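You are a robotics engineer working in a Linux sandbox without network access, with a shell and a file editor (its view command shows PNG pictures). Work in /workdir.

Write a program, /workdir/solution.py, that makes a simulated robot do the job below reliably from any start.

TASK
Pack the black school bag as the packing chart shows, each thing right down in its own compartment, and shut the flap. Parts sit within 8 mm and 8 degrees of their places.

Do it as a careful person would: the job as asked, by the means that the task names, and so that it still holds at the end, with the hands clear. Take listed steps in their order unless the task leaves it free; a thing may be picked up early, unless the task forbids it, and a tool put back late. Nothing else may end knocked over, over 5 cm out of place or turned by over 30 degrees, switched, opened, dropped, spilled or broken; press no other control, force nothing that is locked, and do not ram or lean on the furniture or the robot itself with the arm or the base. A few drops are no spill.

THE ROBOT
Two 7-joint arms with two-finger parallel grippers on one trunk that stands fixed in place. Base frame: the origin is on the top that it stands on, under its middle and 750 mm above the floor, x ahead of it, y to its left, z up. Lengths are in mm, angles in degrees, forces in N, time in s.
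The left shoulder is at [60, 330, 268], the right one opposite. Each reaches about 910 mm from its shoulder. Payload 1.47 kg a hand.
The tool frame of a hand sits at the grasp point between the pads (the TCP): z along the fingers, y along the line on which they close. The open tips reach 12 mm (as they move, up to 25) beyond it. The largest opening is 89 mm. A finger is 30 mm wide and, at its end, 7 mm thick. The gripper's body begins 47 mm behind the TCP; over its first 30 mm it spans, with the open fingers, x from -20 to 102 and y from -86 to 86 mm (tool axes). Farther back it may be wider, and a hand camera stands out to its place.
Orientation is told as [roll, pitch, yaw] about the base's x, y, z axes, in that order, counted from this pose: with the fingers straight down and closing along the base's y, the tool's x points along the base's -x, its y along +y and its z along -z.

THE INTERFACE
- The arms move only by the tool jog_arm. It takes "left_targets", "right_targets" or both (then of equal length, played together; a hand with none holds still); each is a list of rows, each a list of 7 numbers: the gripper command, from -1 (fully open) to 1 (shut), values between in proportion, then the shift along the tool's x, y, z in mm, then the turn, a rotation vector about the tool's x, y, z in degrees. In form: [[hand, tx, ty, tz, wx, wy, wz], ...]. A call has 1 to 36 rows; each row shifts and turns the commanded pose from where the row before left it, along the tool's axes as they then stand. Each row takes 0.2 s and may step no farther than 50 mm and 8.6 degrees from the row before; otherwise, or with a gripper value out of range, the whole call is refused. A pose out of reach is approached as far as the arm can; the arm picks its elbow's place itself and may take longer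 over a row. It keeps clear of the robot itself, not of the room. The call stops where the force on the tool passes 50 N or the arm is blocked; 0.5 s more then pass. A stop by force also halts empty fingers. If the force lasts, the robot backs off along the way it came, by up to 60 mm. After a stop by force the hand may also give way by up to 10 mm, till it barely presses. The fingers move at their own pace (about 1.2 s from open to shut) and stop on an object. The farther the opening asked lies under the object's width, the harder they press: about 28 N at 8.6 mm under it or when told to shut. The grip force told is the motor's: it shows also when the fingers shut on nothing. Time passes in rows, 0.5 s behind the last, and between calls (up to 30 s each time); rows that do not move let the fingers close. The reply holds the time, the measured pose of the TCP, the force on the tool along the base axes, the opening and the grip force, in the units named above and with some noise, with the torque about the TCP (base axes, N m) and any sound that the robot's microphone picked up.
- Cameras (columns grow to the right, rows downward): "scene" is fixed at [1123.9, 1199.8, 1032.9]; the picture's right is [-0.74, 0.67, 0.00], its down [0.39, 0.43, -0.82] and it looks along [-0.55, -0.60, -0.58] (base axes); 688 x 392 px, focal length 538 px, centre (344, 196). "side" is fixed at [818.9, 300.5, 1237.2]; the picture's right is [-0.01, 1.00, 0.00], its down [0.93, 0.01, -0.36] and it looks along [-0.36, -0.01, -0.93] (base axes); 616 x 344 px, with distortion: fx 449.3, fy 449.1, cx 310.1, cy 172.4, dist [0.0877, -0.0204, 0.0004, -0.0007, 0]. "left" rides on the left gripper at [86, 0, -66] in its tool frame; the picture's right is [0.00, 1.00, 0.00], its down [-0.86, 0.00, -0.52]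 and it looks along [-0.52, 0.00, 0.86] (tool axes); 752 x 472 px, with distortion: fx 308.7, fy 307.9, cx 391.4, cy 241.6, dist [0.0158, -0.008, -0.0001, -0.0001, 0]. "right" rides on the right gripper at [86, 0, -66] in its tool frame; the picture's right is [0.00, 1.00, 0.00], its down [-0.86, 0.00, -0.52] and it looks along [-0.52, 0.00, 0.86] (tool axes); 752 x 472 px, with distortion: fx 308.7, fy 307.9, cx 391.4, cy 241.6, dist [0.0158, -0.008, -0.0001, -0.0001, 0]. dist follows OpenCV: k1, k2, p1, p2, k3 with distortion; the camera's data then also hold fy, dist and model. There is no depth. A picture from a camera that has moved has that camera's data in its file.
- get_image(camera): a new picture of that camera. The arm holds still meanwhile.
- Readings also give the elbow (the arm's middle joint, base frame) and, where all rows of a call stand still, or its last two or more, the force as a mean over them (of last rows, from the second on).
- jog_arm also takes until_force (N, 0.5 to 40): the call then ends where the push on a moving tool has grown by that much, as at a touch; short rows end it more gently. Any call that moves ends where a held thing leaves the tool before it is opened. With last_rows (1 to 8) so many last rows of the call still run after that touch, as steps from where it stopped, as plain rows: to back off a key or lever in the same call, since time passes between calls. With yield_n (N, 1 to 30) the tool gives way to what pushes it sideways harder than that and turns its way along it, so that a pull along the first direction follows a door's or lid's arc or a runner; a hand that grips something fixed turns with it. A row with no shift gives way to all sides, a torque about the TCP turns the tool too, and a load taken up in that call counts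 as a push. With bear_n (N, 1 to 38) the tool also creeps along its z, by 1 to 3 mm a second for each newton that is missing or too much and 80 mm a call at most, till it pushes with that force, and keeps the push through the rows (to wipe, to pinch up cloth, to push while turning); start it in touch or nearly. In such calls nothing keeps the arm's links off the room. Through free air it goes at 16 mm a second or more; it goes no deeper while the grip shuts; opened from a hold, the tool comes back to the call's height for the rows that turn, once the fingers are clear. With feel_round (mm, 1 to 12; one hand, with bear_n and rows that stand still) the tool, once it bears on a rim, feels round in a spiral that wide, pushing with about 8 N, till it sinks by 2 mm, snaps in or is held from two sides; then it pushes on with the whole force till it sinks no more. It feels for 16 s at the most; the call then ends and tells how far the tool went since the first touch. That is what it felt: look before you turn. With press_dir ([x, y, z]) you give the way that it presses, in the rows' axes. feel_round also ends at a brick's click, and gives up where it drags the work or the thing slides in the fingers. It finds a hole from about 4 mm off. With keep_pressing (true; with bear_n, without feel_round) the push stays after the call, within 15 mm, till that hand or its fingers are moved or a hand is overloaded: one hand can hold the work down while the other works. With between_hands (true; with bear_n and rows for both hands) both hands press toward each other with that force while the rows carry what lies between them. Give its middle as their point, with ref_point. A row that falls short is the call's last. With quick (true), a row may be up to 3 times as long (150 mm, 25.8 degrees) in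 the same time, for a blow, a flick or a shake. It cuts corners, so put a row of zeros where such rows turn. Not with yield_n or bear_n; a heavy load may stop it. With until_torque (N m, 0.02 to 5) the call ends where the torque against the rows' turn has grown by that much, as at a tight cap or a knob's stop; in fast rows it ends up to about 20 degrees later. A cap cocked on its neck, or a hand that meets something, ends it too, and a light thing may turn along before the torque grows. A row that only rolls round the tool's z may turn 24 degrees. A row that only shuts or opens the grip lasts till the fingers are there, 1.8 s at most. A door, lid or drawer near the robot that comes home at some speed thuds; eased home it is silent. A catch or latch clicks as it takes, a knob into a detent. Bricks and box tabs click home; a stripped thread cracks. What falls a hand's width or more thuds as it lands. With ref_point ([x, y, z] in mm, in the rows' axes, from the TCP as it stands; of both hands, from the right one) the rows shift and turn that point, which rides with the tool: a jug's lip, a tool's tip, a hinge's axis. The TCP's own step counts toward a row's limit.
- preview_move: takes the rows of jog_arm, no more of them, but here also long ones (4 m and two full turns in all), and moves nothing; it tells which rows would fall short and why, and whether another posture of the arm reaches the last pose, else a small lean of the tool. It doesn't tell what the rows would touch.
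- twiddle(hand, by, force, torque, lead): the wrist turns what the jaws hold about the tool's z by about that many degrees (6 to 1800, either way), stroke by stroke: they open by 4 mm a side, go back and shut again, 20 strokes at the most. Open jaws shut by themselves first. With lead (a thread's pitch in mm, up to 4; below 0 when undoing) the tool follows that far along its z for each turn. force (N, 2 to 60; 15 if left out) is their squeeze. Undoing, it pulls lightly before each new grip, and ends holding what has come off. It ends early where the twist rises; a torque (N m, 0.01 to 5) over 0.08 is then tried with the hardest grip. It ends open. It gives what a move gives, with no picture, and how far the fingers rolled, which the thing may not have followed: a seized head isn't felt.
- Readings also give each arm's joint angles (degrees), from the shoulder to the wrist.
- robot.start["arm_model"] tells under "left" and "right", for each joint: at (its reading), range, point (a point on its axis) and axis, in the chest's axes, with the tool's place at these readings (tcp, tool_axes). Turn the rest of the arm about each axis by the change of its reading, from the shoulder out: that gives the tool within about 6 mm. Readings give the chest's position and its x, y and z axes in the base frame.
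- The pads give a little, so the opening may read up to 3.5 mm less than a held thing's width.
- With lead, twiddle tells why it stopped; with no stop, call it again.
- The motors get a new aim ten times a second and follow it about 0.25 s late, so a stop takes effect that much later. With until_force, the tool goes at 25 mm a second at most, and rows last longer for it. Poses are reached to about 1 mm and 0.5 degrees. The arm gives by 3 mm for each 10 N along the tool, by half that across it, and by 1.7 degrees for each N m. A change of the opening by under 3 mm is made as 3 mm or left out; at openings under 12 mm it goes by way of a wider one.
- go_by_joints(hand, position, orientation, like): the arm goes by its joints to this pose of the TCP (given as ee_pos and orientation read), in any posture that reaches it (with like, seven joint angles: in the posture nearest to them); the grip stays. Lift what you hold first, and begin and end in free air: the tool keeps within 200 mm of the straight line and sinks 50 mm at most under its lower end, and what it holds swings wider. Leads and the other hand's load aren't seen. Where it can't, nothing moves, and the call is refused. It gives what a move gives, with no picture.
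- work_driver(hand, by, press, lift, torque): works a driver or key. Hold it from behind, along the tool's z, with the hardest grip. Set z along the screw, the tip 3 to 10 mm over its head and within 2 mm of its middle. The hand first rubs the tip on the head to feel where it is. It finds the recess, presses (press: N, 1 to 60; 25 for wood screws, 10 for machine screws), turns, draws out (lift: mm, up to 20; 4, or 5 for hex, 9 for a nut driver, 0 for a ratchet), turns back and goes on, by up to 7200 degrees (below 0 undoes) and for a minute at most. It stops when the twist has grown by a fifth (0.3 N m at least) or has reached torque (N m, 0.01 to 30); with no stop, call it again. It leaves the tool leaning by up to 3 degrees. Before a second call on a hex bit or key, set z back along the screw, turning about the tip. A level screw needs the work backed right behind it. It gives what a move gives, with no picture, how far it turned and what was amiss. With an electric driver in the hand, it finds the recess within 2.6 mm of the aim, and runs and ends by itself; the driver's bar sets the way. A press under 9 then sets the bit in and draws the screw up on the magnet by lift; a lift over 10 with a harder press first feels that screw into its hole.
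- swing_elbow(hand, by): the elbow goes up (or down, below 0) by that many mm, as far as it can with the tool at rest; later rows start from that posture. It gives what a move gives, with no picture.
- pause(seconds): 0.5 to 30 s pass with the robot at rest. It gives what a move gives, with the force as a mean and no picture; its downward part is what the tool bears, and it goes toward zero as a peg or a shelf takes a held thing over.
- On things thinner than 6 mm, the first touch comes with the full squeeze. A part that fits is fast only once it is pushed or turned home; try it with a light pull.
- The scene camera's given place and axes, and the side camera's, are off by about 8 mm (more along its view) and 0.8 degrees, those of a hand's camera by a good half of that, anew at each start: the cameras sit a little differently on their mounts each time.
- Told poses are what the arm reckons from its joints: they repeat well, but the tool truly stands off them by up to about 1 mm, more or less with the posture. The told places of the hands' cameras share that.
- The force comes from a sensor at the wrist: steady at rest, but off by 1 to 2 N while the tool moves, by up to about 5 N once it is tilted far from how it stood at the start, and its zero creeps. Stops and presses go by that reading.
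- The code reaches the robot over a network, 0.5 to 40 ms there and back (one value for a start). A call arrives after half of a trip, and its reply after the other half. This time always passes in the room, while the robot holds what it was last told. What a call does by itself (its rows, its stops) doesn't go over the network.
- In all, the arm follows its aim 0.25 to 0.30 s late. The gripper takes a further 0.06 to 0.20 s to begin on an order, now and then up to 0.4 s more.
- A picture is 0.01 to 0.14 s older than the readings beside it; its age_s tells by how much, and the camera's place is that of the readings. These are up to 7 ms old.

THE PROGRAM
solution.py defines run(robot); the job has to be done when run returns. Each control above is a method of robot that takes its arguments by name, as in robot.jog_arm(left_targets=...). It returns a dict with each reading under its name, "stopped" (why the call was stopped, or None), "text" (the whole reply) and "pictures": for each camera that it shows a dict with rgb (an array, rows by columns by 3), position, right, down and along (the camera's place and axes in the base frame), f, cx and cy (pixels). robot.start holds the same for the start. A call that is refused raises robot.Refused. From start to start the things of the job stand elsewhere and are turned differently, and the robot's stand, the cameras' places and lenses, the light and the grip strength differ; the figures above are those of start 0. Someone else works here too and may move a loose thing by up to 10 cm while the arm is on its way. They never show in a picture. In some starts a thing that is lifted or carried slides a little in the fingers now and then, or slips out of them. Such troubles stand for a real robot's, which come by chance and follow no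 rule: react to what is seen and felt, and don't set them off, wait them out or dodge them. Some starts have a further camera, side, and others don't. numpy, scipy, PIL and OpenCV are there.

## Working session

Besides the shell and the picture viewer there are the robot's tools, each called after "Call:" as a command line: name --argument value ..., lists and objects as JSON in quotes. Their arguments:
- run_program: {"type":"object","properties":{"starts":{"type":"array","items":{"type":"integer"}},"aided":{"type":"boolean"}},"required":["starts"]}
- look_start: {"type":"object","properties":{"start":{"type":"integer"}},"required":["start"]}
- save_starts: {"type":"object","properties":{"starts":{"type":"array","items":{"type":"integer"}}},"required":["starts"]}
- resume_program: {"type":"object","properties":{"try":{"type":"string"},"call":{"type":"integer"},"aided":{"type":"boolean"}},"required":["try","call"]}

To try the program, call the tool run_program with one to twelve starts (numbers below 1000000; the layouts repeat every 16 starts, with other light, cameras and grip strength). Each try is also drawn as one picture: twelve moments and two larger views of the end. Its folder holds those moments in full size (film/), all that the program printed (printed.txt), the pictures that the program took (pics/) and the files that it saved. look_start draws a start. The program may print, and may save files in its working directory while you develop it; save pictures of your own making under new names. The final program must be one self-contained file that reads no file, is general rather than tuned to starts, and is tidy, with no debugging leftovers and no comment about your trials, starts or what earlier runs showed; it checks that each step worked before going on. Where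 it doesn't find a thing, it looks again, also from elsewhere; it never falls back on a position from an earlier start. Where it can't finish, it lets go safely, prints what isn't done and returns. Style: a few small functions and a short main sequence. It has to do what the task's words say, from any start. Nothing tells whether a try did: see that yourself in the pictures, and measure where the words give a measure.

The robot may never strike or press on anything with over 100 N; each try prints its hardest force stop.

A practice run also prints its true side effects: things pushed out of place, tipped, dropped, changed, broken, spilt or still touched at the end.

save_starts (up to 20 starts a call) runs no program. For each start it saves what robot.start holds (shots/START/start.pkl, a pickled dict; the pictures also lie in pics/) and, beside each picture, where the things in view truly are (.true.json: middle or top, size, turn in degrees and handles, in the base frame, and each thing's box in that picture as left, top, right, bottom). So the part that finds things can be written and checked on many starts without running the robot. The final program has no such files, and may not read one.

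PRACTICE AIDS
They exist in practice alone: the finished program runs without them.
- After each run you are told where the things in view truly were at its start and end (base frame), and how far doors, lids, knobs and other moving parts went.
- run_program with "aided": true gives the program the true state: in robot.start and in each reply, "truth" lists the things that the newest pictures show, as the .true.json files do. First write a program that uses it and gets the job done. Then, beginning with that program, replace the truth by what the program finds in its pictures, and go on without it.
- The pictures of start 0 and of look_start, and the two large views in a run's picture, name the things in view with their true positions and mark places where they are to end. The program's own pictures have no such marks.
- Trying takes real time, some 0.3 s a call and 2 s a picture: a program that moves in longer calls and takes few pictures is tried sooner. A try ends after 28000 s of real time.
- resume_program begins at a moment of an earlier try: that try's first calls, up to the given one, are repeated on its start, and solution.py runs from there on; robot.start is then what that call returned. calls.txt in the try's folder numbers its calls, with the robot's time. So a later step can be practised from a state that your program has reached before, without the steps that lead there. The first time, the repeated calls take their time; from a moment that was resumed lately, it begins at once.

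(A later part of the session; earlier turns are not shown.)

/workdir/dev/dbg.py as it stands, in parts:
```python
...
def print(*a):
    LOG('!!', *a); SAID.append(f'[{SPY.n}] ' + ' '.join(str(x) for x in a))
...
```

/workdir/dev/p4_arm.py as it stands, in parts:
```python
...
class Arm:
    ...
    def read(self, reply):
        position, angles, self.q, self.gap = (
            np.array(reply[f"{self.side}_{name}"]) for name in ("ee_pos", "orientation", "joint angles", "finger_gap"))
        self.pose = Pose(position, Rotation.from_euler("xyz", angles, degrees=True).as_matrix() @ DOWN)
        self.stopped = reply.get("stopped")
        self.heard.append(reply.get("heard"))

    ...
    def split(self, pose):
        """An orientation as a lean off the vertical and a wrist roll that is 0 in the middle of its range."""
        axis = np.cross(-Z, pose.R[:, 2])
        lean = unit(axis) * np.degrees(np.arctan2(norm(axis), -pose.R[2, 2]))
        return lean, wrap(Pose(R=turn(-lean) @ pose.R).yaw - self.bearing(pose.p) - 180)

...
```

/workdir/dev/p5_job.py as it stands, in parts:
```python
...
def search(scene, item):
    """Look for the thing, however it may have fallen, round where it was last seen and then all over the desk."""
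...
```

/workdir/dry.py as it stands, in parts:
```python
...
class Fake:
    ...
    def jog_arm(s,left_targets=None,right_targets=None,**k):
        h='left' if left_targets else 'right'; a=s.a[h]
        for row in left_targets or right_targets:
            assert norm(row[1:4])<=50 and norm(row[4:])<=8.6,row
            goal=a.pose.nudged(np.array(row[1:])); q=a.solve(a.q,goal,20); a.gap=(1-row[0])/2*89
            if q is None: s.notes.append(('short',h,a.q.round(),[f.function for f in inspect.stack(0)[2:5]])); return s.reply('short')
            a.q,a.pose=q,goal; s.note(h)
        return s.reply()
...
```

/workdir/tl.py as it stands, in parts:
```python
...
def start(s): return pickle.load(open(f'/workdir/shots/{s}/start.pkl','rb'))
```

View /workdir/runs/053_start229/film.png

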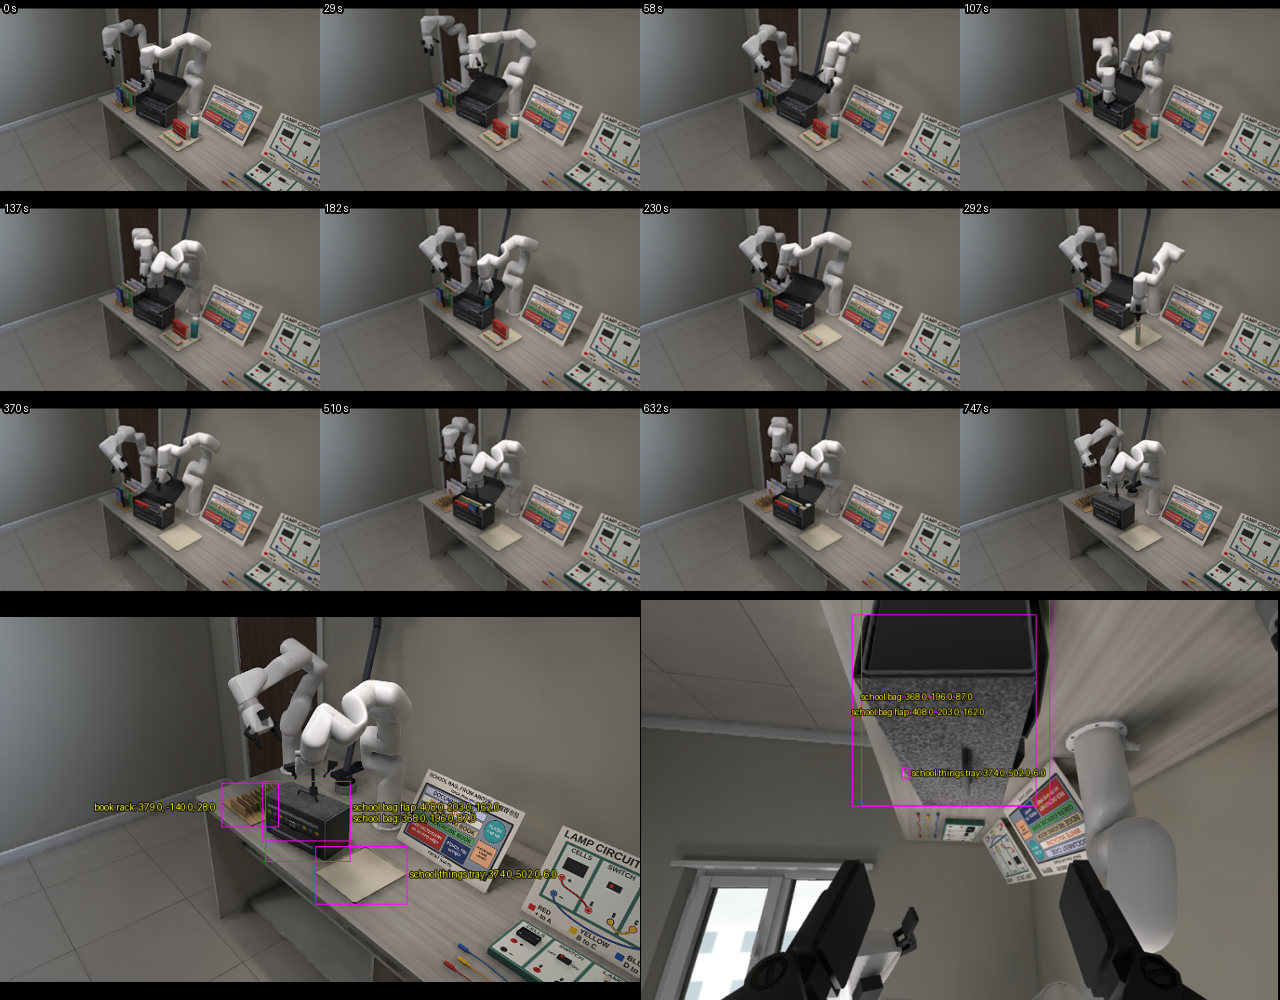

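View /workdir/runs/054_start233/film.png

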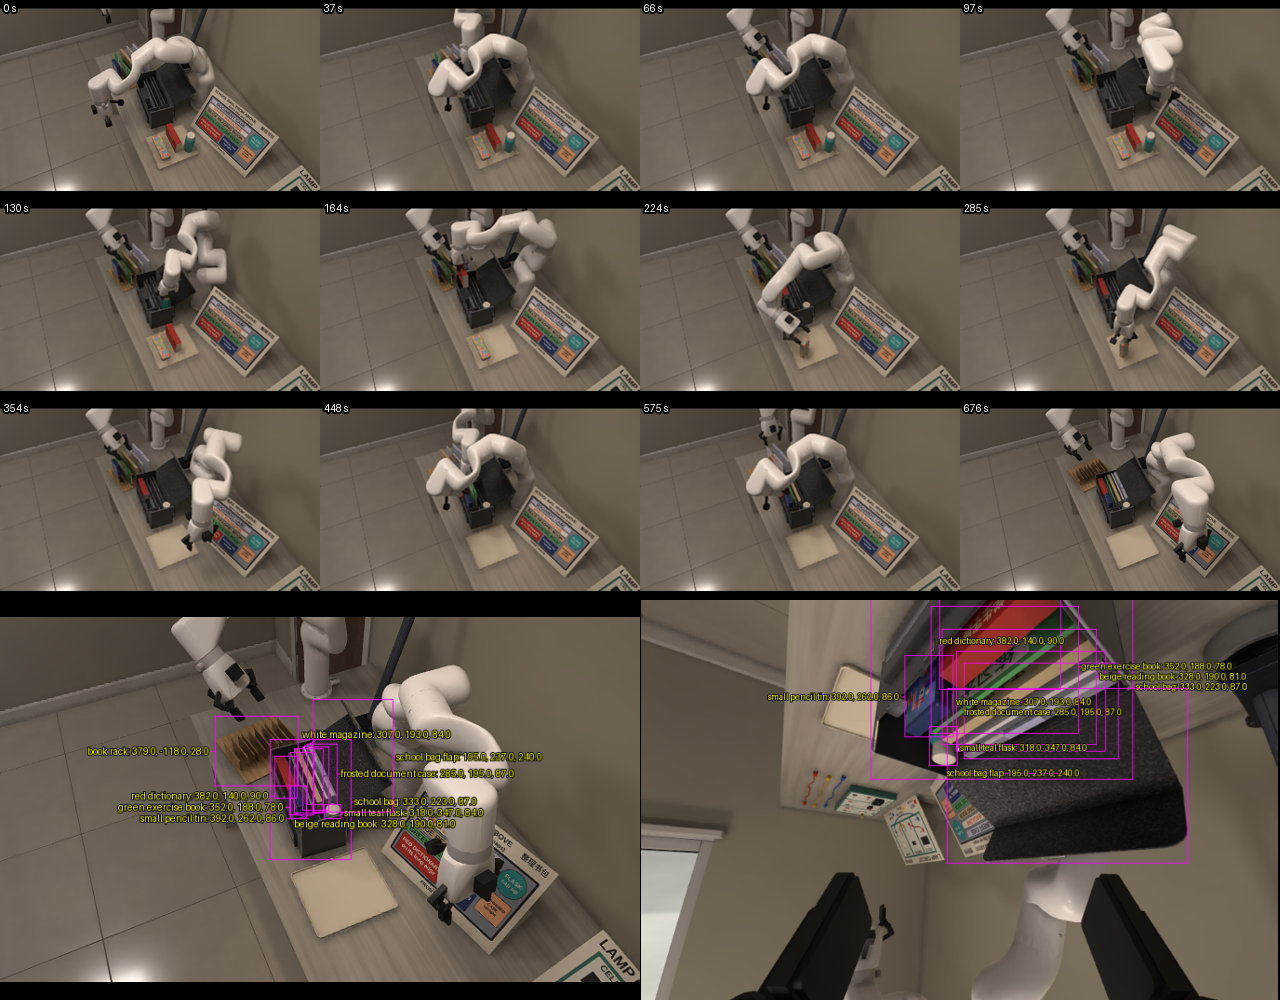

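```bash
cd /workdir; sed -n 84,200p runs/054_start233/calls.txt | awk '{printf "%s %s %s; ", $1,$2,substr($4,1,5)}'; echo; ls runs/054_start233/pics | grep png | tr '\n' ' '; cat mont.py
```

```text
84 168.9 get_i; 85 170.8 jog_a; 86 174.2 jog_a; 87 176.9 jog_a; 88 177.9 jog_a; 89 179.4 jog_a; 90 181.0 jog_a; 91 182.5 jog_a; 92 182.5 get_i; 93 182.6 get_i; 94 184.0 jog_a; 95 185.4 go_by; 96 188.8 go_by; 97 190.6 go_by; 98 190.6 get_i; 99 193.4 go_by; 100 193.4 get_i; 101 200.9 go_by; 102 202.2 jog_a; 103 202.2 get_i; 104 203.5 jog_a; 105 203.5 get_i; 106 206.2 jog_a; 107 208.3 jog_a; 108 211.4 jog_a; 109 214.3 go_by; 110 215.9 jog_a; 111 215.9 get_i; 112 215.9 get_i; 113 218.4 jog_a; 114 221.1 jog_a; 115 222.2 jog_a; 116 223.6 jog_a; 117 224.9 jog_a; 118 226.0 jog_a; 119 227.8 go_by; 120 227.8 get_i; 121 230.7 go_by; 122 230.7 get_i; 123 235.0 go_by; 124 236.3 jog_a; 125 236.3 get_i; 126 237.6 jog_a; 127 237.6 get_i; 128 240.3 jog_a; 129 241.7 jog_a; 130 243.0 jog_a; 131 244.3 jog_a; 132 245.7 jog_a; 133 247.0 jog_a; 134 248.6 jog_a; 135 249.9 go_by; 136 249.9 get_i; 137 252.8 go_by; 138 252.8 get_i; 139 256.2 go_by; 140 256.2 get_i; 141 257.9 go_by; 142 257.9 get_i; 143 270.6 jog_a; 144 272.8 go_by; 145 272.8 get_i; 146 275.7 go_by; 147 275.7 get_i; 148 282.6 go_by; 149 284.1 jog_a; 150 284.1 get_i; 151 285.3 jog_a; 152 285.3 get_i; 153 288.1 jog_a; 154 289.4 jog_a; 155 290.8 jog_a; 156 292.2 jog_a; 157 293.3 jog_a; 158 294.7 jog_a; 159 296.2 jog_a; 160 297.5 go_by; 161 297.5 get_i; 162 300.4 go_by; 163 300.4 get_i; 164 303.9 go_by; 165 303.9 get_i; 166 305.5 go_by; 167 305.5 get_i; 168 316.3 jog_a; 169 318.6 go_by; 170 318.6 get_i; 171 321.4 go_by; 172 321.4 get_i; 173 324.9 go_by; 174 324.9 get_i; 175 326.5 go_by; 176 326.5 get_i; 177 334.9 jog_a; 178 336.9 go_by; 179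 336.9 get_i; 180 339.8 go_by; 181 339.8 get_i; 182 343.1 go_by; 183 343.1 get_i; 184 344.8 go_by; 185 344.8 get_i; 186 354.5 jog_a; 187 365.6 go_by; 188 366.4 jog_a; 189 368.1 go_by; 190 368.1 get_i; 191 370.9 go_by; 192 370.9 get_i; 193 377.1 go_by; 194 378.6 jog_a; 195 378.6 get_i; 196 379.7 jog_a; 197 379.7 get_i; 198 382.5 jog_a; 199 384.2 jog_a; 200 385.5 jog_a; 
000_left.png 000_right.png 000_scene.png 000_side.png 005_left.png 008_left.png 010_left.png 013_left.png 017_right.png 020_right.png 022_right.png 027_left.png 030_left.png 035_right.png 038_right.png 043_left.png 046_left.png 052_left.png 054_left.png 062_right.png 063_left.png 067_right.png 068_left.png 078_right.png 079_left.png 085_left.png 087_left.png 091_left.png 093_left.png 099_right.png 100_left.png 103_right.png 104_left.png 113_right.png 114_left.png 120_left.png 122_left.png 126_left.png 128_left.png 135_right.png 136_left.png 145_left.png 147_left.png 151_left.png 153_left.png 163_left.png 165_left.png 167_left.png 169_left.png 173_left.png 175_left.png 178_left.png 181_left.png 190_left.png 193_left.png 195_left.png 197_left.png 201_left.png 203_left.png 205_left.png 207_left.png 211_left.png 213_left.png 215_left.png 217_left.png 223_right.png 225_right.png 229_right.png 231_right.png 236_left.png 237_right.png 240_left.png 241_right.png 250_left.png 251_right.png 254_right.png 256_right.png 260_right.png 262_right.png 267_left.png 268_right.png 271_left.png 272_right.png 281_left.png 282_right.png 285_right.png 287_right.png 291_right.png 293_right.png 302_right.png 304_right.png 306_right.png 308_right.png 312_right.png 314_right.png 317_right.png 319_right.png 325_left.png 326_right.png 329_left.png 330_right.png 338_left.png 339_right.png 342_right.png 344_right.png 348_right.png 350_right.png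 355_left.png 356_right.png 359_left.png 360_right.png 369_left.png 370_right.png 373_right.png 375_right.png 378_right.png 380_right.png 385_left.png 386_right.png 389_left.png 390_right.png 399_left.png 400_right.png 404_left.png 407_left.png 411_left.png import sys,cv2,numpy as np
def mont(ims,out,cols=2,gam=1.0,scale=1.0,labels=None):
    L=[]
    for i,f in enumerate(ims):
        im=cv2.imread(f) if isinstance(f,str) else f
        im=(255*(im/255.)**gam).astype(np.uint8)
        if scale!=1: im=cv2.resize(im,None,fx=scale,fy=scale,interpolation=cv2.INTER_CUBIC if scale>1 else cv2.INTER_AREA)
        lab=labels[i] if labels else (f.split('/')[-1] if isinstance(f,str) else str(i))
        cv2.putText(im,lab,(5,18),0,.55,(0,255,255),1,cv2.LINE_AA); L.append(im)
    h=max(i.shape[0] for i in L);w=max(i.shape[1] for i in L)
    rows=-(-len(L)//cols); M=np.zeros((rows*h,cols*w,3),np.uint8)
    for k,i in enumerate(L): M[k//cols*h:k//cols*h+i.shape[0],k%cols*w:k%cols*w+i.shape[1]]=i
    cv2.imwrite(out,M)
if __name__=='__main__':
    mont(sys.argv[5:],sys.argv[1],int(sys.argv[2]),float(sys.argv[3]),float(sys.argv[4]))
```

```bash
cd /workdir; P=runs/054_start233/pics; python3 mont.py view233.png 3 0.8 0.55 $P/151_left.png $P/153_left.png $P/163_left.png $P/173_left.png $P/178_left.png $P/181_left.png $P/190_left.png $P/193_left.png $P/195_left.png $P/197_left.png $P/201_left.png $P/203_left.png
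```

```text
(no output)
```

View /workdir/view233.png

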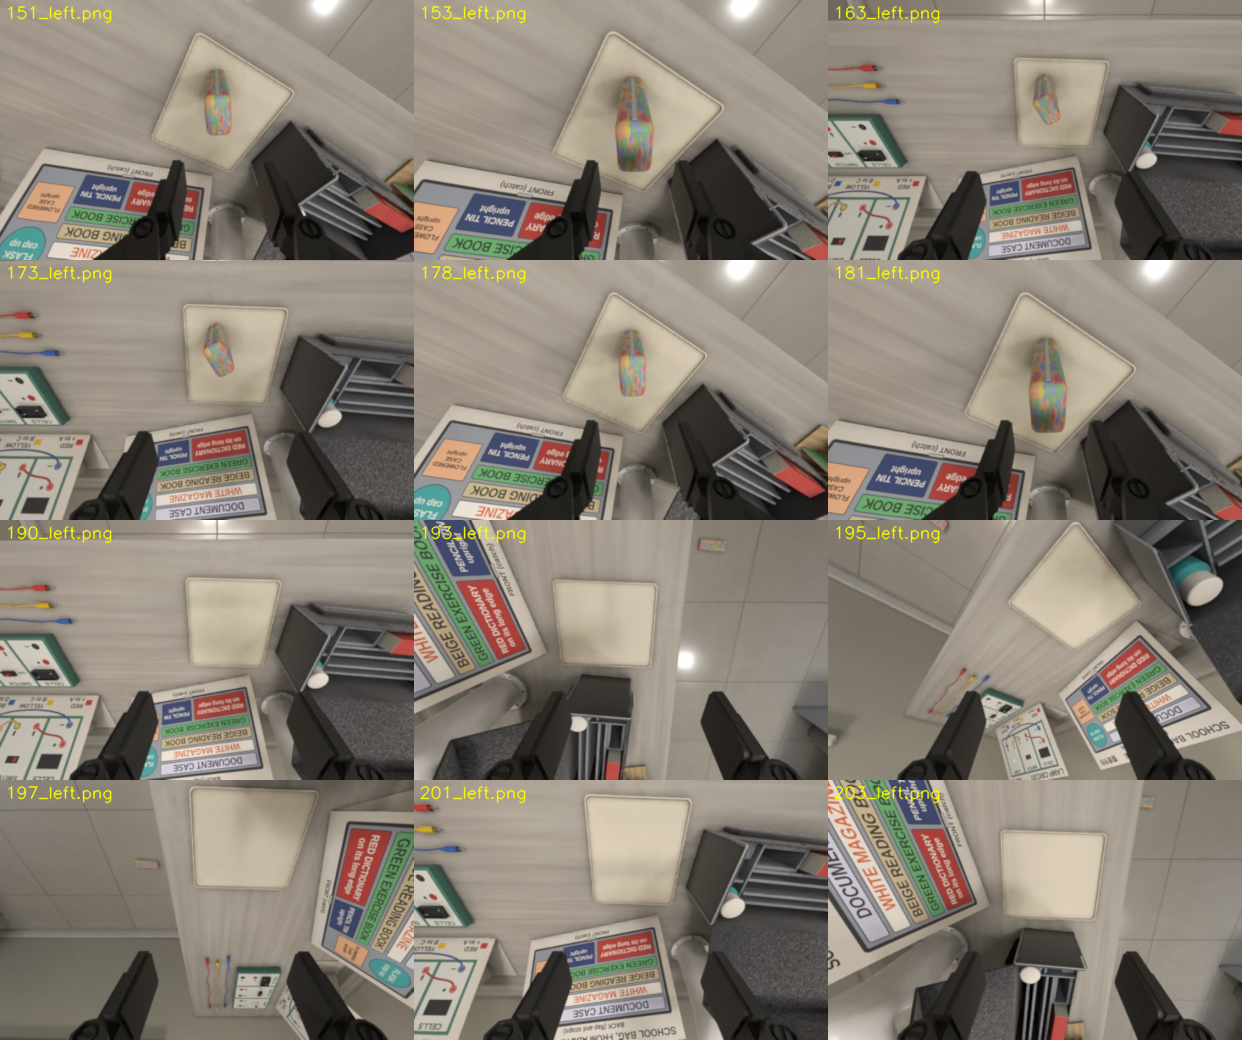

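```bash
cd /workdir; cp solution.py solution_053.py; rm -rf dev_053; cp -r dev dev_053; cat > solution.py <<'EOF'
def run(robot):
    def say(r):
        print(r["time"], r["left_ee_pos"], r["left_orientation"], r["left_contact_force"], r["left_finger_gap"], r["left_finger_force"], r["stopped"], r.get("heard"),
          [(t["centre"], t.get("yaw"), t.get("tilt")) for t in r.get("truth", []) if t["name"].startswith("flow")])
    say(robot.start)
    for i in range(3):
        robot.get_image(camera="right"); say(robot.pause(seconds=0.5))
EOF
```

```text
(no output)
```

Call:
resume_program --try "054_start233" --call 156 --aided true

```text
start 233: the program ran to its end; ended at 295 s after 6 calls; force stops 0; side effects: sb pouch on the floor; picture: runs/055_start233/film.png
truly, at the start (base frame, mm): school bag middle [332.0, 223.0, 87.0], turned 84.0 degrees; frosted document case middle [284.0, -132.0, 89.0], turned 99.0 degrees; white magazine middle [332.0, -125.0, 86.0], turned 99.0 degrees; beige reading book middle [379.0, -118.0, 83.0], turned 99.0 degrees; green exercise book middle [427.0, -111.0, 80.0], turned 99.0 degrees; red dictionary middle [350.0, 507.0, 54.0], turned 88.0 degrees; small pencil tin middle [474.0, -103.0, 88.0], turned 99.0 degrees; small teal flask middle [287.0, 582.0, 82.0], turned 88.0 degrees; flowered pencil case middle [430.0, 513.0, 20.0], turned 178.0 degrees; book rack middle [379.0, -118.0, 28.0], turned 99.0 degrees; school things tray middle [365.0, 521.0, 6.0], turned 88.0 degrees
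truly, at the end (base frame, mm): school bag middle [333.0, 223.0, 87.0], turned 84.0 degrees; frosted document case middle [284.0, -132.0, 89.0], turned 99.0 degrees; white magazine middle [332.0, -125.0, 86.0], turned 99.0 degrees; beige reading book middle [379.0, -118.0, 83.0], turned 99.0 degrees; green exercise book middle [427.0, -111.0, 80.0], turned 99.0 degrees; red dictionary middle [382.0, 140.0, 90.0], turned 84.0 degrees; small pencil tin middle [474.0, -103.0, 88.0], turned 99.0 degrees; small teal flask middle [318.0, 347.0, 84.0], turned 129.0 degrees; flowered pencil case middle [921.0, 878.0, -734.0], turned -95.0 degrees; school things tray middle [365.0, 521.0, 6.0], turned 88.0 degrees; school bag flap middle [195.0, 237.0, 240.0], turned to 150.0 degrees (shut 0.0, open 150.0); packing chart middle [55.0, 630.0, 133.0], turned 104.0 degrees; book rack middle [379.0, -118.0, 28.0], turned 99.0 degrees
truly, parts that move: school bag flap turns from 0 (shut) to 150 (open) degrees: 150 at the start, 150 to 150 on the way, 150 at the end
292.2 [431.0, 553.6, 225.1] [-0.1, -0.1, -150.6] [-0.2, -0.6, -0.2] 40.0 0.1 None thud [([920.0, 877.0, -732.0], -97.0, 90)]
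293.2 [431.0, 553.6, 225.1] [-0.1, -0.1, -150.6] [-0.3, -0.7, -0.2] 40.0 0.1 None None [([921.0, 878.0, -734.0], -95.0, 90)]
294.2 [431.0, 553.6, 225.1] [-0.1, -0.1, -150.6] [-0.2, -0.6, -0.3] 40.0 0.1 None None [([921.0, 878.0, -734.0], -95.0, 90)]
295.2 [431.0, 553.6, 225.1] [-0.1, -0.1, -150.6] [-0.2, -0.7, -0.2] 40.0 0.1 None None [([921.0, 878.0, -734.0], -95.0, 90)]
```

Call:
resume_program --try "054_start233" --call 131 --aided true

```text
start 233: the program ran to its end; ended at 247 s after 6 calls; force stops 0; side effects: none; picture: runs/056_start233/film.png
truly, at the start (base frame, mm): school bag middle [332.0, 223.0, 87.0], turned 84.0 degrees; frosted document case middle [284.0, -132.0, 89.0], turned 99.0 degrees; white magazine middle [332.0, -125.0, 86.0], turned 99.0 degrees; beige reading book middle [379.0, -118.0, 83.0], turned 99.0 degrees; green exercise book middle [427.0, -111.0, 80.0], turned 99.0 degrees; red dictionary middle [350.0, 507.0, 54.0], turned 88.0 degrees; small pencil tin middle [474.0, -103.0, 88.0], turned 99.0 degrees; small teal flask middle [287.0, 582.0, 82.0], turned 88.0 degrees; flowered pencil case middle [430.0, 513.0, 20.0], turned 178.0 degrees; book rack middle [379.0, -118.0, 28.0], turned 99.0 degrees; school things tray middle [365.0, 521.0, 6.0], turned 88.0 degrees
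truly, at the end (base frame, mm): school bag middle [333.0, 223.0, 87.0], turned 84.0 degrees; frosted document case middle [284.0, -132.0, 89.0], turned 99.0 degrees; white magazine middle [332.0, -125.0, 86.0], turned 99.0 degrees; beige reading book middle [379.0, -118.0, 83.0], turned 99.0 degrees; green exercise book middle [427.0, -111.0, 80.0], turned 99.0 degrees; red dictionary middle [382.0, 140.0, 90.0], turned 84.0 degrees; small pencil tin middle [474.0, -103.0, 88.0], turned 99.0 degrees; small teal flask middle [318.0, 347.0, 84.0], turned 129.0 degrees; flowered pencil case middle [431.0, 554.0, 83.0], turned -150.0 degrees; school things tray middle [365.0, 521.0, 6.0], turned 88.0 degrees; school bag flap middle [195.0, 237.0, 240.0], turned to 150.0 degrees (shut 0.0, open 150.0); packing chart middle [55.0, 630.0, 133.0], turned 104.0 degrees; book rack middle [379.0, -118.0, 28.0], turned 99.0 degrees
truly, parts that move: school bag flap turns from 0 (shut) to 150 (open) degrees: 150 at the start, 150 to 150 on the way, 150 at the end
244.3 [430.0, 555.9, 219.1] [-0.1, -0.4, -150.1] [-0.1, -0.5, 0.0] 40.0 0.1 None None [([431.0, 554.0, 83.0], -150.0, 0)]
245.4 [430.0, 555.9, 219.2] [-0.1, -0.4, -150.1] [0.0, -0.5, 0.0] 40.0 0.1 None None [([431.0, 554.0, 83.0], -150.0, 0)]
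246.4 [430.0, 555.9, 219.2] [-0.1, -0.4, -150.1] [0.0, -0.6, -0.1] 40.0 0.1 None None [([431.0, 554.0, 83.0], -150.0, 0)]
247.4 [430.0, 555.9, 219.2] [-0.1, -0.4, -150.1] [-0.1, -0.5, -0.2] 40.0 0.1 None None [([431.0, 554.0, 83.0], -150.0, 0)]
```

Call:
resume_program --try "054_start233" --call 155 --aided true

```text
start 233: the program ran to its end; ended at 294 s after 6 calls; force stops 0; side effects: sb pouch is still touched; picture: runs/057_start233/film.png
truly, at the start (base frame, mm): school bag middle [332.0, 223.0, 87.0], turned 84.0 degrees; frosted document case middle [284.0, -132.0, 89.0], turned 99.0 degrees; white magazine middle [332.0, -125.0, 86.0], turned 99.0 degrees; beige reading book middle [379.0, -118.0, 83.0], turned 99.0 degrees; green exercise book middle [427.0, -111.0, 80.0], turned 99.0 degrees; red dictionary middle [350.0, 507.0, 54.0], turned 88.0 degrees; small pencil tin middle [474.0, -103.0, 88.0], turned 99.0 degrees; small teal flask middle [287.0, 582.0, 82.0], turned 88.0 degrees; flowered pencil case middle [430.0, 513.0, 20.0], turned 178.0 degrees; book rack middle [379.0, -118.0, 28.0], turned 99.0 degrees; school things tray middle [365.0, 521.0, 6.0], turned 88.0 degrees
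truly, at the end (base frame, mm): school bag middle [333.0, 223.0, 87.0], turned 84.0 degrees; frosted document case middle [284.0, -132.0, 89.0], turned 99.0 degrees; white magazine middle [332.0, -125.0, 86.0], turned 99.0 degrees; beige reading book middle [379.0, -118.0, 83.0], turned 99.0 degrees; green exercise book middle [427.0, -111.0, 80.0], turned 99.0 degrees; red dictionary middle [382.0, 140.0, 90.0], turned 84.0 degrees; small pencil tin middle [474.0, -103.0, 88.0], turned 99.0 degrees; small teal flask middle [318.0, 347.0, 84.0], turned 129.0 degrees; flowered pencil case middle [431.0, 554.0, 144.0], turned -150.0 degrees; school things tray middle [365.0, 521.0, 6.0], turned 88.0 degrees; school bag flap middle [195.0, 237.0, 240.0], turned to 150.0 degrees (shut 0.0, open 150.0); packing chart middle [55.0, 630.0, 133.0], turned 104.0 degrees; book rack middle [379.0, -118.0, 28.0], turned 99.0 degrees
truly, parts that move: school bag flap turns from 0 (shut) to 150 (open) degrees: 150 at the start, 150 to 150 on the way, 150 at the end
291.0 [430.6, 553.3, 224.8] [-0.1, -0.1, -150.5] [-0.1, -0.6, -1.0] 32.1 28.2 None None [([431.0, 553.0, 144.0], -150.0, 0)]
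292.0 [430.6, 553.4, 224.8] [-0.1, -0.1, -150.5] [-0.2, -0.6, -1.0] 32.1 28.1 None None [([431.0, 554.0, 144.0], -150.0, 0)]
293.0 [430.7, 553.4, 224.8] [-0.1, -0.1, -150.5] [-0.1, -0.6, -1.0] 32.1 27.8 None None [([431.0, 554.0, 144.0], -150.0, 0)]
294.0 [430.7, 553.4, 224.8] [-0.1, -0.1, -150.5] [-0.1, -0.7, -1.1] 32.1 28.0 None None [([431.0, 554.0, 144.0], -150.0, 0)]
```

```bash
cd /workdir; cat > solution.py <<'EOF'
def run(robot):
    def say(r):
        print(r["time"], r["left_ee_pos"], r["left_orientation"], r["left_contact_force"], r["left_finger_gap"], r["left_finger_force"], r["stopped"], r.get("heard"),
          [(t["centre"], t.get("yaw"), t.get("tilt")) for t in r.get("truth", []) if t["name"].startswith("flow")])
    say(robot.start)
    for i in range(4):
        robot.get_image(camera="left"); say(robot.jog_arm(left_targets=[[1,0,0,-15,0,0,0]]))
EOF
grep -n "ROOM\b" -A6 dev/p2_models.py | head -30; sed -n 100,112p dev/p2_models.py
```

```text
201:ROOM = np.vstack([solids(Pose(), [((-240, -400, -40), (560, 1400, 0)), ((-300, -1000, 0), (-240, 1400, 1200))]),
202-                  solids(Pose((30, 10, 0), turn(-14 * Y)), ((-45, -45, 0), (45, 45, 900))),
203-                  solids(Pose((215, 440, 0), turn(-26 * Y)), ((-150, 0, 0), (0, 500, 322)))])
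204-
205-# Where the bag and its flap may be, as long as it has not been seen.
206-UNSEEN = solids(Pose(), ((135, -150, 0), (560, 800, 330)))
def make_pencil_case():
    flowers = [(0.52, 0.12, 0.1), (-0.26, -0.2, 0.1), (-0.13, 0.27, 0.15), (-0.18, 0.06, 0.15)]
    desk_like = [(0.23, -0.18, 0.15), (0.12, -0.53, 0.15)]
    case = Item("flowered pencil case", (32, 54, 158), (30, 119.7, 6), flowers + desk_like, 7)
    case.telling, case.share = case.colours[:len(flowers)], 0.4
    case.inside = grid((12, 6), (21, 7), (72, 8))
    return case


def make_document_case():
    case = Item("document case", (18, 228, 162), (-44.2, -33, 6), [(-0.03, 0.14, 0.15)], 2)
    paper = np.array([5, 105, 73.5])
    case.edges = np.vstack([case.edges, box_edges(-paper, paper)])
```

Call:
resume_program --try "054_start233" --call 154 --aided true

```text
start 233: the program ran to its end; ended at 292 s after 8 calls; force stops 0; side effects: sb pouch is still touched; picture: runs/058_start233/film.png
truly, at the start (base frame, mm): school bag middle [332.0, 223.0, 87.0], turned 84.0 degrees; frosted document case middle [284.0, -132.0, 89.0], turned 99.0 degrees; white magazine middle [332.0, -125.0, 86.0], turned 99.0 degrees; beige reading book middle [379.0, -118.0, 83.0], turned 99.0 degrees; green exercise book middle [427.0, -111.0, 80.0], turned 99.0 degrees; red dictionary middle [350.0, 507.0, 54.0], turned 88.0 degrees; small pencil tin middle [474.0, -103.0, 88.0], turned 99.0 degrees; small teal flask middle [287.0, 582.0, 82.0], turned 88.0 degrees; flowered pencil case middle [430.0, 513.0, 20.0], turned 178.0 degrees; book rack middle [379.0, -118.0, 28.0], turned 99.0 degrees; school things tray middle [365.0, 521.0, 6.0], turned 88.0 degrees
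truly, at the end (base frame, mm): school bag middle [333.0, 223.0, 87.0], turned 84.0 degrees; frosted document case middle [284.0, -132.0, 89.0], turned 99.0 degrees; white magazine middle [332.0, -125.0, 86.0], turned 99.0 degrees; beige reading book middle [379.0, -118.0, 83.0], turned 99.0 degrees; green exercise book middle [427.0, -111.0, 80.0], turned 99.0 degrees; red dictionary middle [382.0, 140.0, 90.0], turned 84.0 degrees; small pencil tin middle [474.0, -103.0, 88.0], turned 99.0 degrees; small teal flask middle [318.0, 347.0, 84.0], turned 129.0 degrees; flowered pencil case middle [431.0, 554.0, 143.0], turned -150.0 degrees; school things tray middle [365.0, 521.0, 6.0], turned 88.0 degrees; school bag flap middle [195.0, 237.0, 240.0], turned to 150.0 degrees (shut 0.0, open 150.0); packing chart middle [55.0, 630.0, 133.0], turned 104.0 degrees; book rack middle [379.0, -118.0, 28.0], turned 99.0 degrees
truly, parts that move: school bag flap turns from 0 (shut) to 150 (open) degrees: 150 at the start, 150 to 150 on the way, 150 at the end
289.4 [430.8, 553.6, 164.1] [-0.1, -0.1, -150.5] [-0.1, -0.2, 0.2] 32.1 27.7 None None [([431.0, 554.0, 83.0], -150.0, 0)]
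290.2 [430.5, 553.2, 178.4] [-0.1, -0.1, -150.5] [-0.3, -0.3, -0.9] 32.1 27.5 None None [([431.0, 553.0, 97.0], -150.0, 0)]
290.9 [430.8, 553.1, 193.5] [-0.1, -0.1, -150.5] [-0.1, -0.5, -1.0] 32.1 28.0 None None [([431.0, 553.0, 112.0], -150.0, 0)]
291.7 [431.1, 553.4, 209.2] [-0.1, -0.1, -150.5] [-0.1, -0.4, -1.1] 32.1 27.4 None None [([431.0, 554.0, 128.0], -150.0, 0)]
292.5 [430.9, 553.5, 223.9] [-0.1, -0.1, -150.5] [-0.1, -0.5, -0.9] 32.1 28.1 None None [([431.0, 554.0, 143.0], -150.0, 0)]
```

```bash
cd /workdir; cat > solution.py <<'EOF'
def run(robot):
    print("\n".join(l for l in robot.start["text"].split("\n") if not l.startswith(("right", "chest"))), robot.start["stopped"])
EOF
sed -n '128,134p;152,159p' runs/054_start233/calls.txt; ls runs/054_start233 runs/054_start233/film
```

```text
128 240.3 s jog_arm
129 241.7 s jog_arm
130 243.0 s jog_arm
131 244.3 s jog_arm
132 245.7 s jog_arm
133 247.0 s jog_arm
134 248.6 s jog_arm
152 285.3 s get_image
153 288.1 s jog_arm
154 289.4 s jog_arm
155 290.8 s jog_arm
156 292.2 s jog_arm
157 293.3 s jog_arm
158 294.7 s jog_arm
159 296.2 s jog_arm
runs/054_start233:
calls.txt
film
film.png
pics
printed.txt
solution.py

runs/054_start233/film:
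00_0s.png
01_37s.png
02_66s.png
03_97s.png
04_130s.png
05_164s.png
06_224s.png
07_285s.png
08_354s.png
09_448s.png
10_575s.png
11_676s.png
```

Call:
resume_program --try "054_start233" --call 130

```text
start 233: the program ran to its end; ended at 243 s after 0 calls; force stops 0; side effects: none; picture: runs/059_start233/film.png
truly, at the start (base frame, mm): school bag middle [332.0, 223.0, 87.0], turned 84.0 degrees; frosted document case middle [284.0, -132.0, 89.0], turned 99.0 degrees; white magazine middle [332.0, -125.0, 86.0], turned 99.0 degrees; beige reading book middle [379.0, -118.0, 83.0], turned 99.0 degrees; green exercise book middle [427.0, -111.0, 80.0], turned 99.0 degrees; red dictionary middle [350.0, 507.0, 54.0], turned 88.0 degrees; small pencil tin middle [474.0, -103.0, 88.0], turned 99.0 degrees; small teal flask middle [287.0, 582.0, 82.0], turned 88.0 degrees; flowered pencil case middle [430.0, 513.0, 20.0], turned 178.0 degrees; book rack middle [379.0, -118.0, 28.0], turned 99.0 degrees; school things tray middle [365.0, 521.0, 6.0], turned 88.0 degrees
truly, at the end (base frame, mm): school bag middle [333.0, 223.0, 87.0], turned 84.0 degrees; frosted document case middle [284.0, -132.0, 89.0], turned 99.0 degrees; white magazine middle [332.0, -125.0, 86.0], turned 99.0 degrees; beige reading book middle [379.0, -118.0, 83.0], turned 99.0 degrees; green exercise book middle [427.0, -111.0, 80.0], turned 99.0 degrees; red dictionary middle [382.0, 140.0, 90.0], turned 84.0 degrees; small pencil tin middle [474.0, -103.0, 88.0], turned 99.0 degrees; small teal flask middle [318.0, 347.0, 84.0], turned 129.0 degrees; flowered pencil case middle [431.0, 554.0, 83.0], turned -150.0 degrees; school things tray middle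 [365.0, 521.0, 6.0], turned 88.0 degrees; school bag flap middle [195.0, 237.0, 240.0], turned to 150.0 degrees (shut 0.0, open 150.0); packing chart middle [55.0, 630.0, 133.0], turned 104.0 degrees; book rack middle [379.0, -118.0, 28.0], turned 99.0 degrees
truly, parts that move: school bag flap turns from 0 (shut) to 150 (open) degrees: 150 at the start, 150 to 150 on the way, 150 at the end
time: 243.0
left_ee_pos: [430.0, 555.9, 219.2]
left_orientation: [-0.1, -0.4, -150.1]
left_contact_force: [-0.1, -0.6, 0.1]
left_wrist_torque: [0.08, -0.02, 0.0]
left_finger_gap: 0.0
left_finger_force: 12.9
left_joint angles: [-5.0, -6.6, -25.5, 124.9, -3.3, 61.5, 1.2]
left_elbow: [72.1, 354.0, 564.9]
left joints allow a turn about the tool's z of: [180.0, -170.0]
hardest press of base, trunk or arm so far: 34 N
stops so far: 1
stopped in row 5 (left hand): the held thing left the tool; the commanded pose is now the measured one stopped in row 5 (left hand): the held thing left the tool; the commanded pose is now the measured one
```

Call:
resume_program --try "054_start233" --call 155

```text
start 233: the program ran to its end; ended at 291 s after 0 calls; force stops 0; side effects: sb pouch is still touched; picture: runs/060_start233/film.png
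truly, at the start (base frame, mm): school bag middle [332.0, 223.0, 87.0], turned 84.0 degrees; frosted document case middle [284.0, -132.0, 89.0], turned 99.0 degrees; white magazine middle [332.0, -125.0, 86.0], turned 99.0 degrees; beige reading book middle [379.0, -118.0, 83.0], turned 99.0 degrees; green exercise book middle [427.0, -111.0, 80.0], turned 99.0 degrees; red dictionary middle [350.0, 507.0, 54.0], turned 88.0 degrees; small pencil tin middle [474.0, -103.0, 88.0], turned 99.0 degrees; small teal flask middle [287.0, 582.0, 82.0], turned 88.0 degrees; flowered pencil case middle [430.0, 513.0, 20.0], turned 178.0 degrees; book rack middle [379.0, -118.0, 28.0], turned 99.0 degrees; school things tray middle [365.0, 521.0, 6.0], turned 88.0 degrees
truly, at the end (base frame, mm): school bag middle [333.0, 223.0, 87.0], turned 84.0 degrees; frosted document case middle [284.0, -132.0, 89.0], turned 99.0 degrees; white magazine middle [332.0, -125.0, 86.0], turned 99.0 degrees; beige reading book middle [379.0, -118.0, 83.0], turned 99.0 degrees; green exercise book middle [427.0, -111.0, 80.0], turned 99.0 degrees; red dictionary middle [382.0, 140.0, 90.0], turned 84.0 degrees; small pencil tin middle [474.0, -103.0, 88.0], turned 99.0 degrees; small teal flask middle [318.0, 347.0, 84.0], turned 129.0 degrees; flowered pencil case middle [431.0, 553.0, 144.0], turned -150.0 degrees; school things tray middle [365.0, 521.0, 6.0], turned 88.0 degrees; school bag flap middle [195.0, 237.0, 240.0], turned to 150.0 degrees (shut 0.0, open 150.0); packing chart middle [55.0, 630.0, 133.0], turned 104.0 degrees; book rack middle [379.0, -118.0, 28.0], turned 99.0 degrees
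truly, parts that move: school bag flap turns from 0 (shut) to 150 (open) degrees: 150 at the start, 150 to 150 on the way, 150 at the end
time: 291.0
left_ee_pos: [430.6, 553.3, 224.8]
left_orientation: [-0.1, -0.1, -150.5]
left_contact_force: [-0.1, -0.6, -1.0]
left_wrist_torque: [0.08, -0.01, 0.0]
left_finger_gap: 32.1
left_finger_force: 28.2
left_joint angles: [-5.0, -7.2, -25.0, 124.7, -3.6, 62.1, 1.3]
left_elbow: [68.1, 353.0, 564.9]
left joints allow a turn about the tool's z of: [180.0, -170.0]
hardest press of base, trunk or arm so far: 34 N
stops so far: 1 None
```

```bash
cd /workdir; cat > solution.py <<'EOF'
def run(robot):
    r = robot.jog_arm(left_targets=[[1 - 2 * 40 / 89, 0, 0, 0, 0, 0, 0]])
    print(r["time"], r["left_finger_gap"], r.get("heard"))
    r = robot.pause(seconds=2); print(r.get("heard"))
EOF
```

```text
(no output)
```

Call:
resume_program --try "054_start233" --call 155

```text
start 233: the program ran to its end; ended at 295 s after 2 calls; force stops 0; side effects: none; picture: runs/061_start233/film.png
truly, at the start (base frame, mm): school bag middle [332.0, 223.0, 87.0], turned 84.0 degrees; frosted document case middle [284.0, -132.0, 89.0], turned 99.0 degrees; white magazine middle [332.0, -125.0, 86.0], turned 99.0 degrees; beige reading book middle [379.0, -118.0, 83.0], turned 99.0 degrees; green exercise book middle [427.0, -111.0, 80.0], turned 99.0 degrees; red dictionary middle [350.0, 507.0, 54.0], turned 88.0 degrees; small pencil tin middle [474.0, -103.0, 88.0], turned 99.0 degrees; small teal flask middle [287.0, 582.0, 82.0], turned 88.0 degrees; flowered pencil case middle [430.0, 513.0, 20.0], turned 178.0 degrees; book rack middle [379.0, -118.0, 28.0], turned 99.0 degrees; school things tray middle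 [365.0, 521.0, 6.0], turned 88.0 degrees
truly, at the end (base frame, mm): school bag middle [333.0, 223.0, 87.0], turned 84.0 degrees; frosted document case middle [284.0, -132.0, 89.0], turned 99.0 degrees; white magazine middle [332.0, -125.0, 86.0], turned 99.0 degrees; beige reading book middle [379.0, -118.0, 83.0], turned 99.0 degrees; green exercise book middle [427.0, -111.0, 80.0], turned 99.0 degrees; red dictionary middle [382.0, 140.0, 90.0], turned 84.0 degrees; small pencil tin middle [474.0, -103.0, 88.0], turned 99.0 degrees; small teal flask middle [318.0, 347.0, 84.0], turned 129.0 degrees; flowered pencil case middle [431.0, 554.0, 83.0], turned -154.0 degrees; school things tray middle [365.0, 521.0, 6.0], turned 88.0 degrees; school bag flap middle [195.0, 237.0, 240.0], turned to 150.0 degrees (shut 0.0, open 150.0); packing chart middle [55.0, 630.0, 133.0], turned 104.0 degrees; book rack middle [379.0, -118.0, 28.0], turned 99.0 degrees
truly, parts that move: school bag flap turns from 0 (shut) to 150 (open) degrees: 150 at the start, 150 to 150 on the way, 150 at the end
292.4 40.0 None
None
```

```bash
cd /workdir; grep -h -B3 "left the tool" runs/*/log.txt | grep -v "^follow\|^--" | cut -c1-150 | grep "left the\|held\|     T" | tail -50; grep -c "left the tool" runs/*/log.txt | grep -v ":0" | tr '\n' ' '; echo; grep -h "not in the fingers" runs/*/printed.txt | grep -o "the [a-z ]* is not in the fingers" | sort | uniq -c
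```

```text
     T frosted document case -> [299.0, -106.0, 89.0] 75.0 0 
     T flowered pencil case -> [434.0, 585.0, 25.0] -174.0 86 
     T frosted document case -> [276.0, -140.0, 149.0] 102.0 0 
     T frosted document case -> [359.0, -72.0, 65.0] 103.0 90 
     T frosted document case -> [252.0, -128.0, 149.0] 80.0 0 
     T frosted document case -> [247.0, -163.0, 89.0] 81.0 0 
     T small pencil tin -> [464.0, -100.0, 88.0] 102.0 0 
     T flowered pencil case -> [371.0, 493.0, 277.0] 84.0 0 
     T flowered pencil case -> [367.0, 242.0, 142.0] -90.0 91 
     T small pencil tin -> [442.0, -161.0, 88.0] 81.0 0 
     T flowered pencil case -> [432.0, 535.0, 83.0] -135.0 0 
     T flowered pencil case -> [494.0, 545.0, 83.0] -134.0 1 
     T green exercise book -> [417.0, -136.0, 140.0] 86.0 0 
     T green exercise book -> [418.0, -137.0, 80.0] 85.0 0 
     T small teal flask -> [286.0, 584.0, 82.0] 84.0 0 
     T small teal flask -> [287.0, 585.0, 82.0] 89.0 0 
runs/019_start2/log.txt:1 runs/020_start33/log.txt:2 runs/020_start35/log.txt:1 runs/020_start39/log.txt:1 runs/020_start40/log.txt:1 runs/021_start59/log.txt:1 runs/021_start61/log.txt:1 runs/022_start39/log.txt:1 runs/024_start72/log.txt:2 runs/025_start77/log.txt:1 runs/026_start82/log.txt:1 runs/026_start84/log.txt:1 runs/026_start85/log.txt:1 runs/038_start101/log.txt:1 runs/038_start112/log.txt:1 runs/038_start148/log.txt:1 runs/038_start158/log.txt:5 
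      6 the beige reading book is not in the fingers
     11 the document case is not in the fingers
      9 the flowered pencil case is not in the fingers
      8 the green exercise book is not in the fingers
     10 the pencil tin is not in the fingers
      3 the red dictionary is not in the fingers
      6 the teal flask is not in the fingers
      5 the white magazine is not in the fingers
```

```bash
cd /workdir; python3 - <<'EOF'
import glob,re
for f in sorted(glob.glob('runs/*/log.txt')):
    L=open(f).read().split('\n')
    for i,l in enumerate(L):
        if 'left the tool' in l:
            prev=[x for x in L[:i] if x.startswith('  [')][-1]
            z=lambda s: re.search(r'[LR] (\[[^\]]*\])',s).group(1)
            what=[x for x in L[i:i+14] if 'not in the fingers' in x]
            after=[x.strip()[2:] for x in L[i-1:i+14] if x.startswith('     T')]
            print(f[5:-8],z(prev),z(l),re.search(r'gap \S+',l).group(0),re.search(r'row \d+',l).group(0),what[0][13:-22] if what else '',after[-1:] )
EOF
```

```text
019_start2 [296.5, -110.7, 171.3] [297.2, -110.2, 231.0] gap 0.0 row 4 document case ['frosted document case -> [299.0, -106.0, 89.0] 75.0 0']
020_start33 [436.8, 564.3, 35.3] [436.0, 563.3, 242.8] gap 13.2 row 9 flowered pencil case ['flowered pencil case -> [434.0, 585.0, 25.0] -174.0 86']
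020_start33 [416.9, -124.1, 155.3] [417.1, -124.0, 215.8] gap 0.0 row 5 green exercise book []
020_start35 [283.6, -143.8, 171.9] [283.8, -143.9, 226.6] gap 0.0 row 5 document case []
020_start39 [275.5, -140.5, 231.9] [286.1, 18.4, 366.8] gap 0.0 row 10 document case ['frosted document case -> [359.0, -72.0, 65.0] 103.0 90']
020_start40 [253.3, -122.0, 231.1] [279.5, -80.8, 366.5] gap 0.0 row 6 document case ['frosted document case -> [247.0, -163.0, 89.0] 81.0 0']
021_start59 [474.0, -121.1, 170.1] [473.8, -120.6, 230.8] gap 0.0 row 4  tin []
021_start61 [473.1, -107.6, 168.0] [472.8, -108.0, 227.2] gap 0.0 row 4  tin []
022_start39 [464.0, -104.4, 167.6] [463.3, -104.8, 226.7] gap 0.0/10 row 4 pencil tin ['small pencil tin -> [464.0, -100.0, 88.0] 102.0 0']
024_start72 [370.5, 491.7, 363.0] [370.0, 307.9, 363.8] gap 0.0/1 row 7 flowered pencil case ['flowered pencil case -> [367.0, 242.0, 142.0] -90.0 91']
024_start72 [441.9, -164.9, 169.2] [441.1, -164.7, 220.9] gap 0.0/17 row 5 pencil tin ['small pencil tin -> [442.0, -161.0, 88.0] 81.0 0']
025_start77 [433.0, 540.3, 164.5] [433.3, 539.9, 216.4] gap 0.0/15 row 5 flowered pencil case ['flowered pencil case -> [432.0, 535.0, 83.0] -135.0 0']
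026_start82 [490.9, 547.5, 162.8] [490.9, 547.5, 221.6] gap 0.0/15 row 4 flowered pencil case ['flowered pencil case -> [494.0, 545.0, 83.0] -134.0 1']
026_start84 [417.3, -135.2, 213.1] [396.5, -120.0, 348.9] gap 0.0/21 row 5 green exercise book ['green exercise book -> [418.0, -137.0, 80.0] 85.0 0']
026_start85 [281.8, -138.0, 171.9] [282.0, -138.2, 232.2] gap 0.0/16 row 4 document case []
038_start101 [380.0, -139.5, 162.4] [380.0, -139.5, 221.3] gap 0.0/21 row 5 beige reading book []
038_start112 [276.6, -102.2, 171.1] [277.1, -102.1, 230.8] gap 0.0/14 row 4 document case []
038_start148 [464.8, -147.3, 167.6] [465.2, -147.3, 227.0] gap 0.0/12 row 4 pencil tin []
038_start158 [290.4, 581.3, 161.6] [290.6, 581.0, 222.3] gap 19.9/2 row 5 teal flask ['small teal flask -> [286.0, 584.0, 82.0] 84.0 0']
038_start158 [289.3, 579.3, 161.8] [288.9, 579.3, 222.3] gap 9.2/1 row 4 teal flask ['small teal flask -> [287.0, 585.0, 82.0] 89.0 0']
038_start158 [422.2, -139.3, 154.5] [421.9, -139.2, 214.3] gap 0.0/22 row 4 green exercise book []
038_start158 [374.5, -138.7, 161.3] [374.1, -138.6, 221.6] gap 0.0/16 row 4 beige reading book []
038_start158 [278.3, -138.4, 172.2] [278.1, -138.2, 232.0] gap 0.0/19 row 4 document case []
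```

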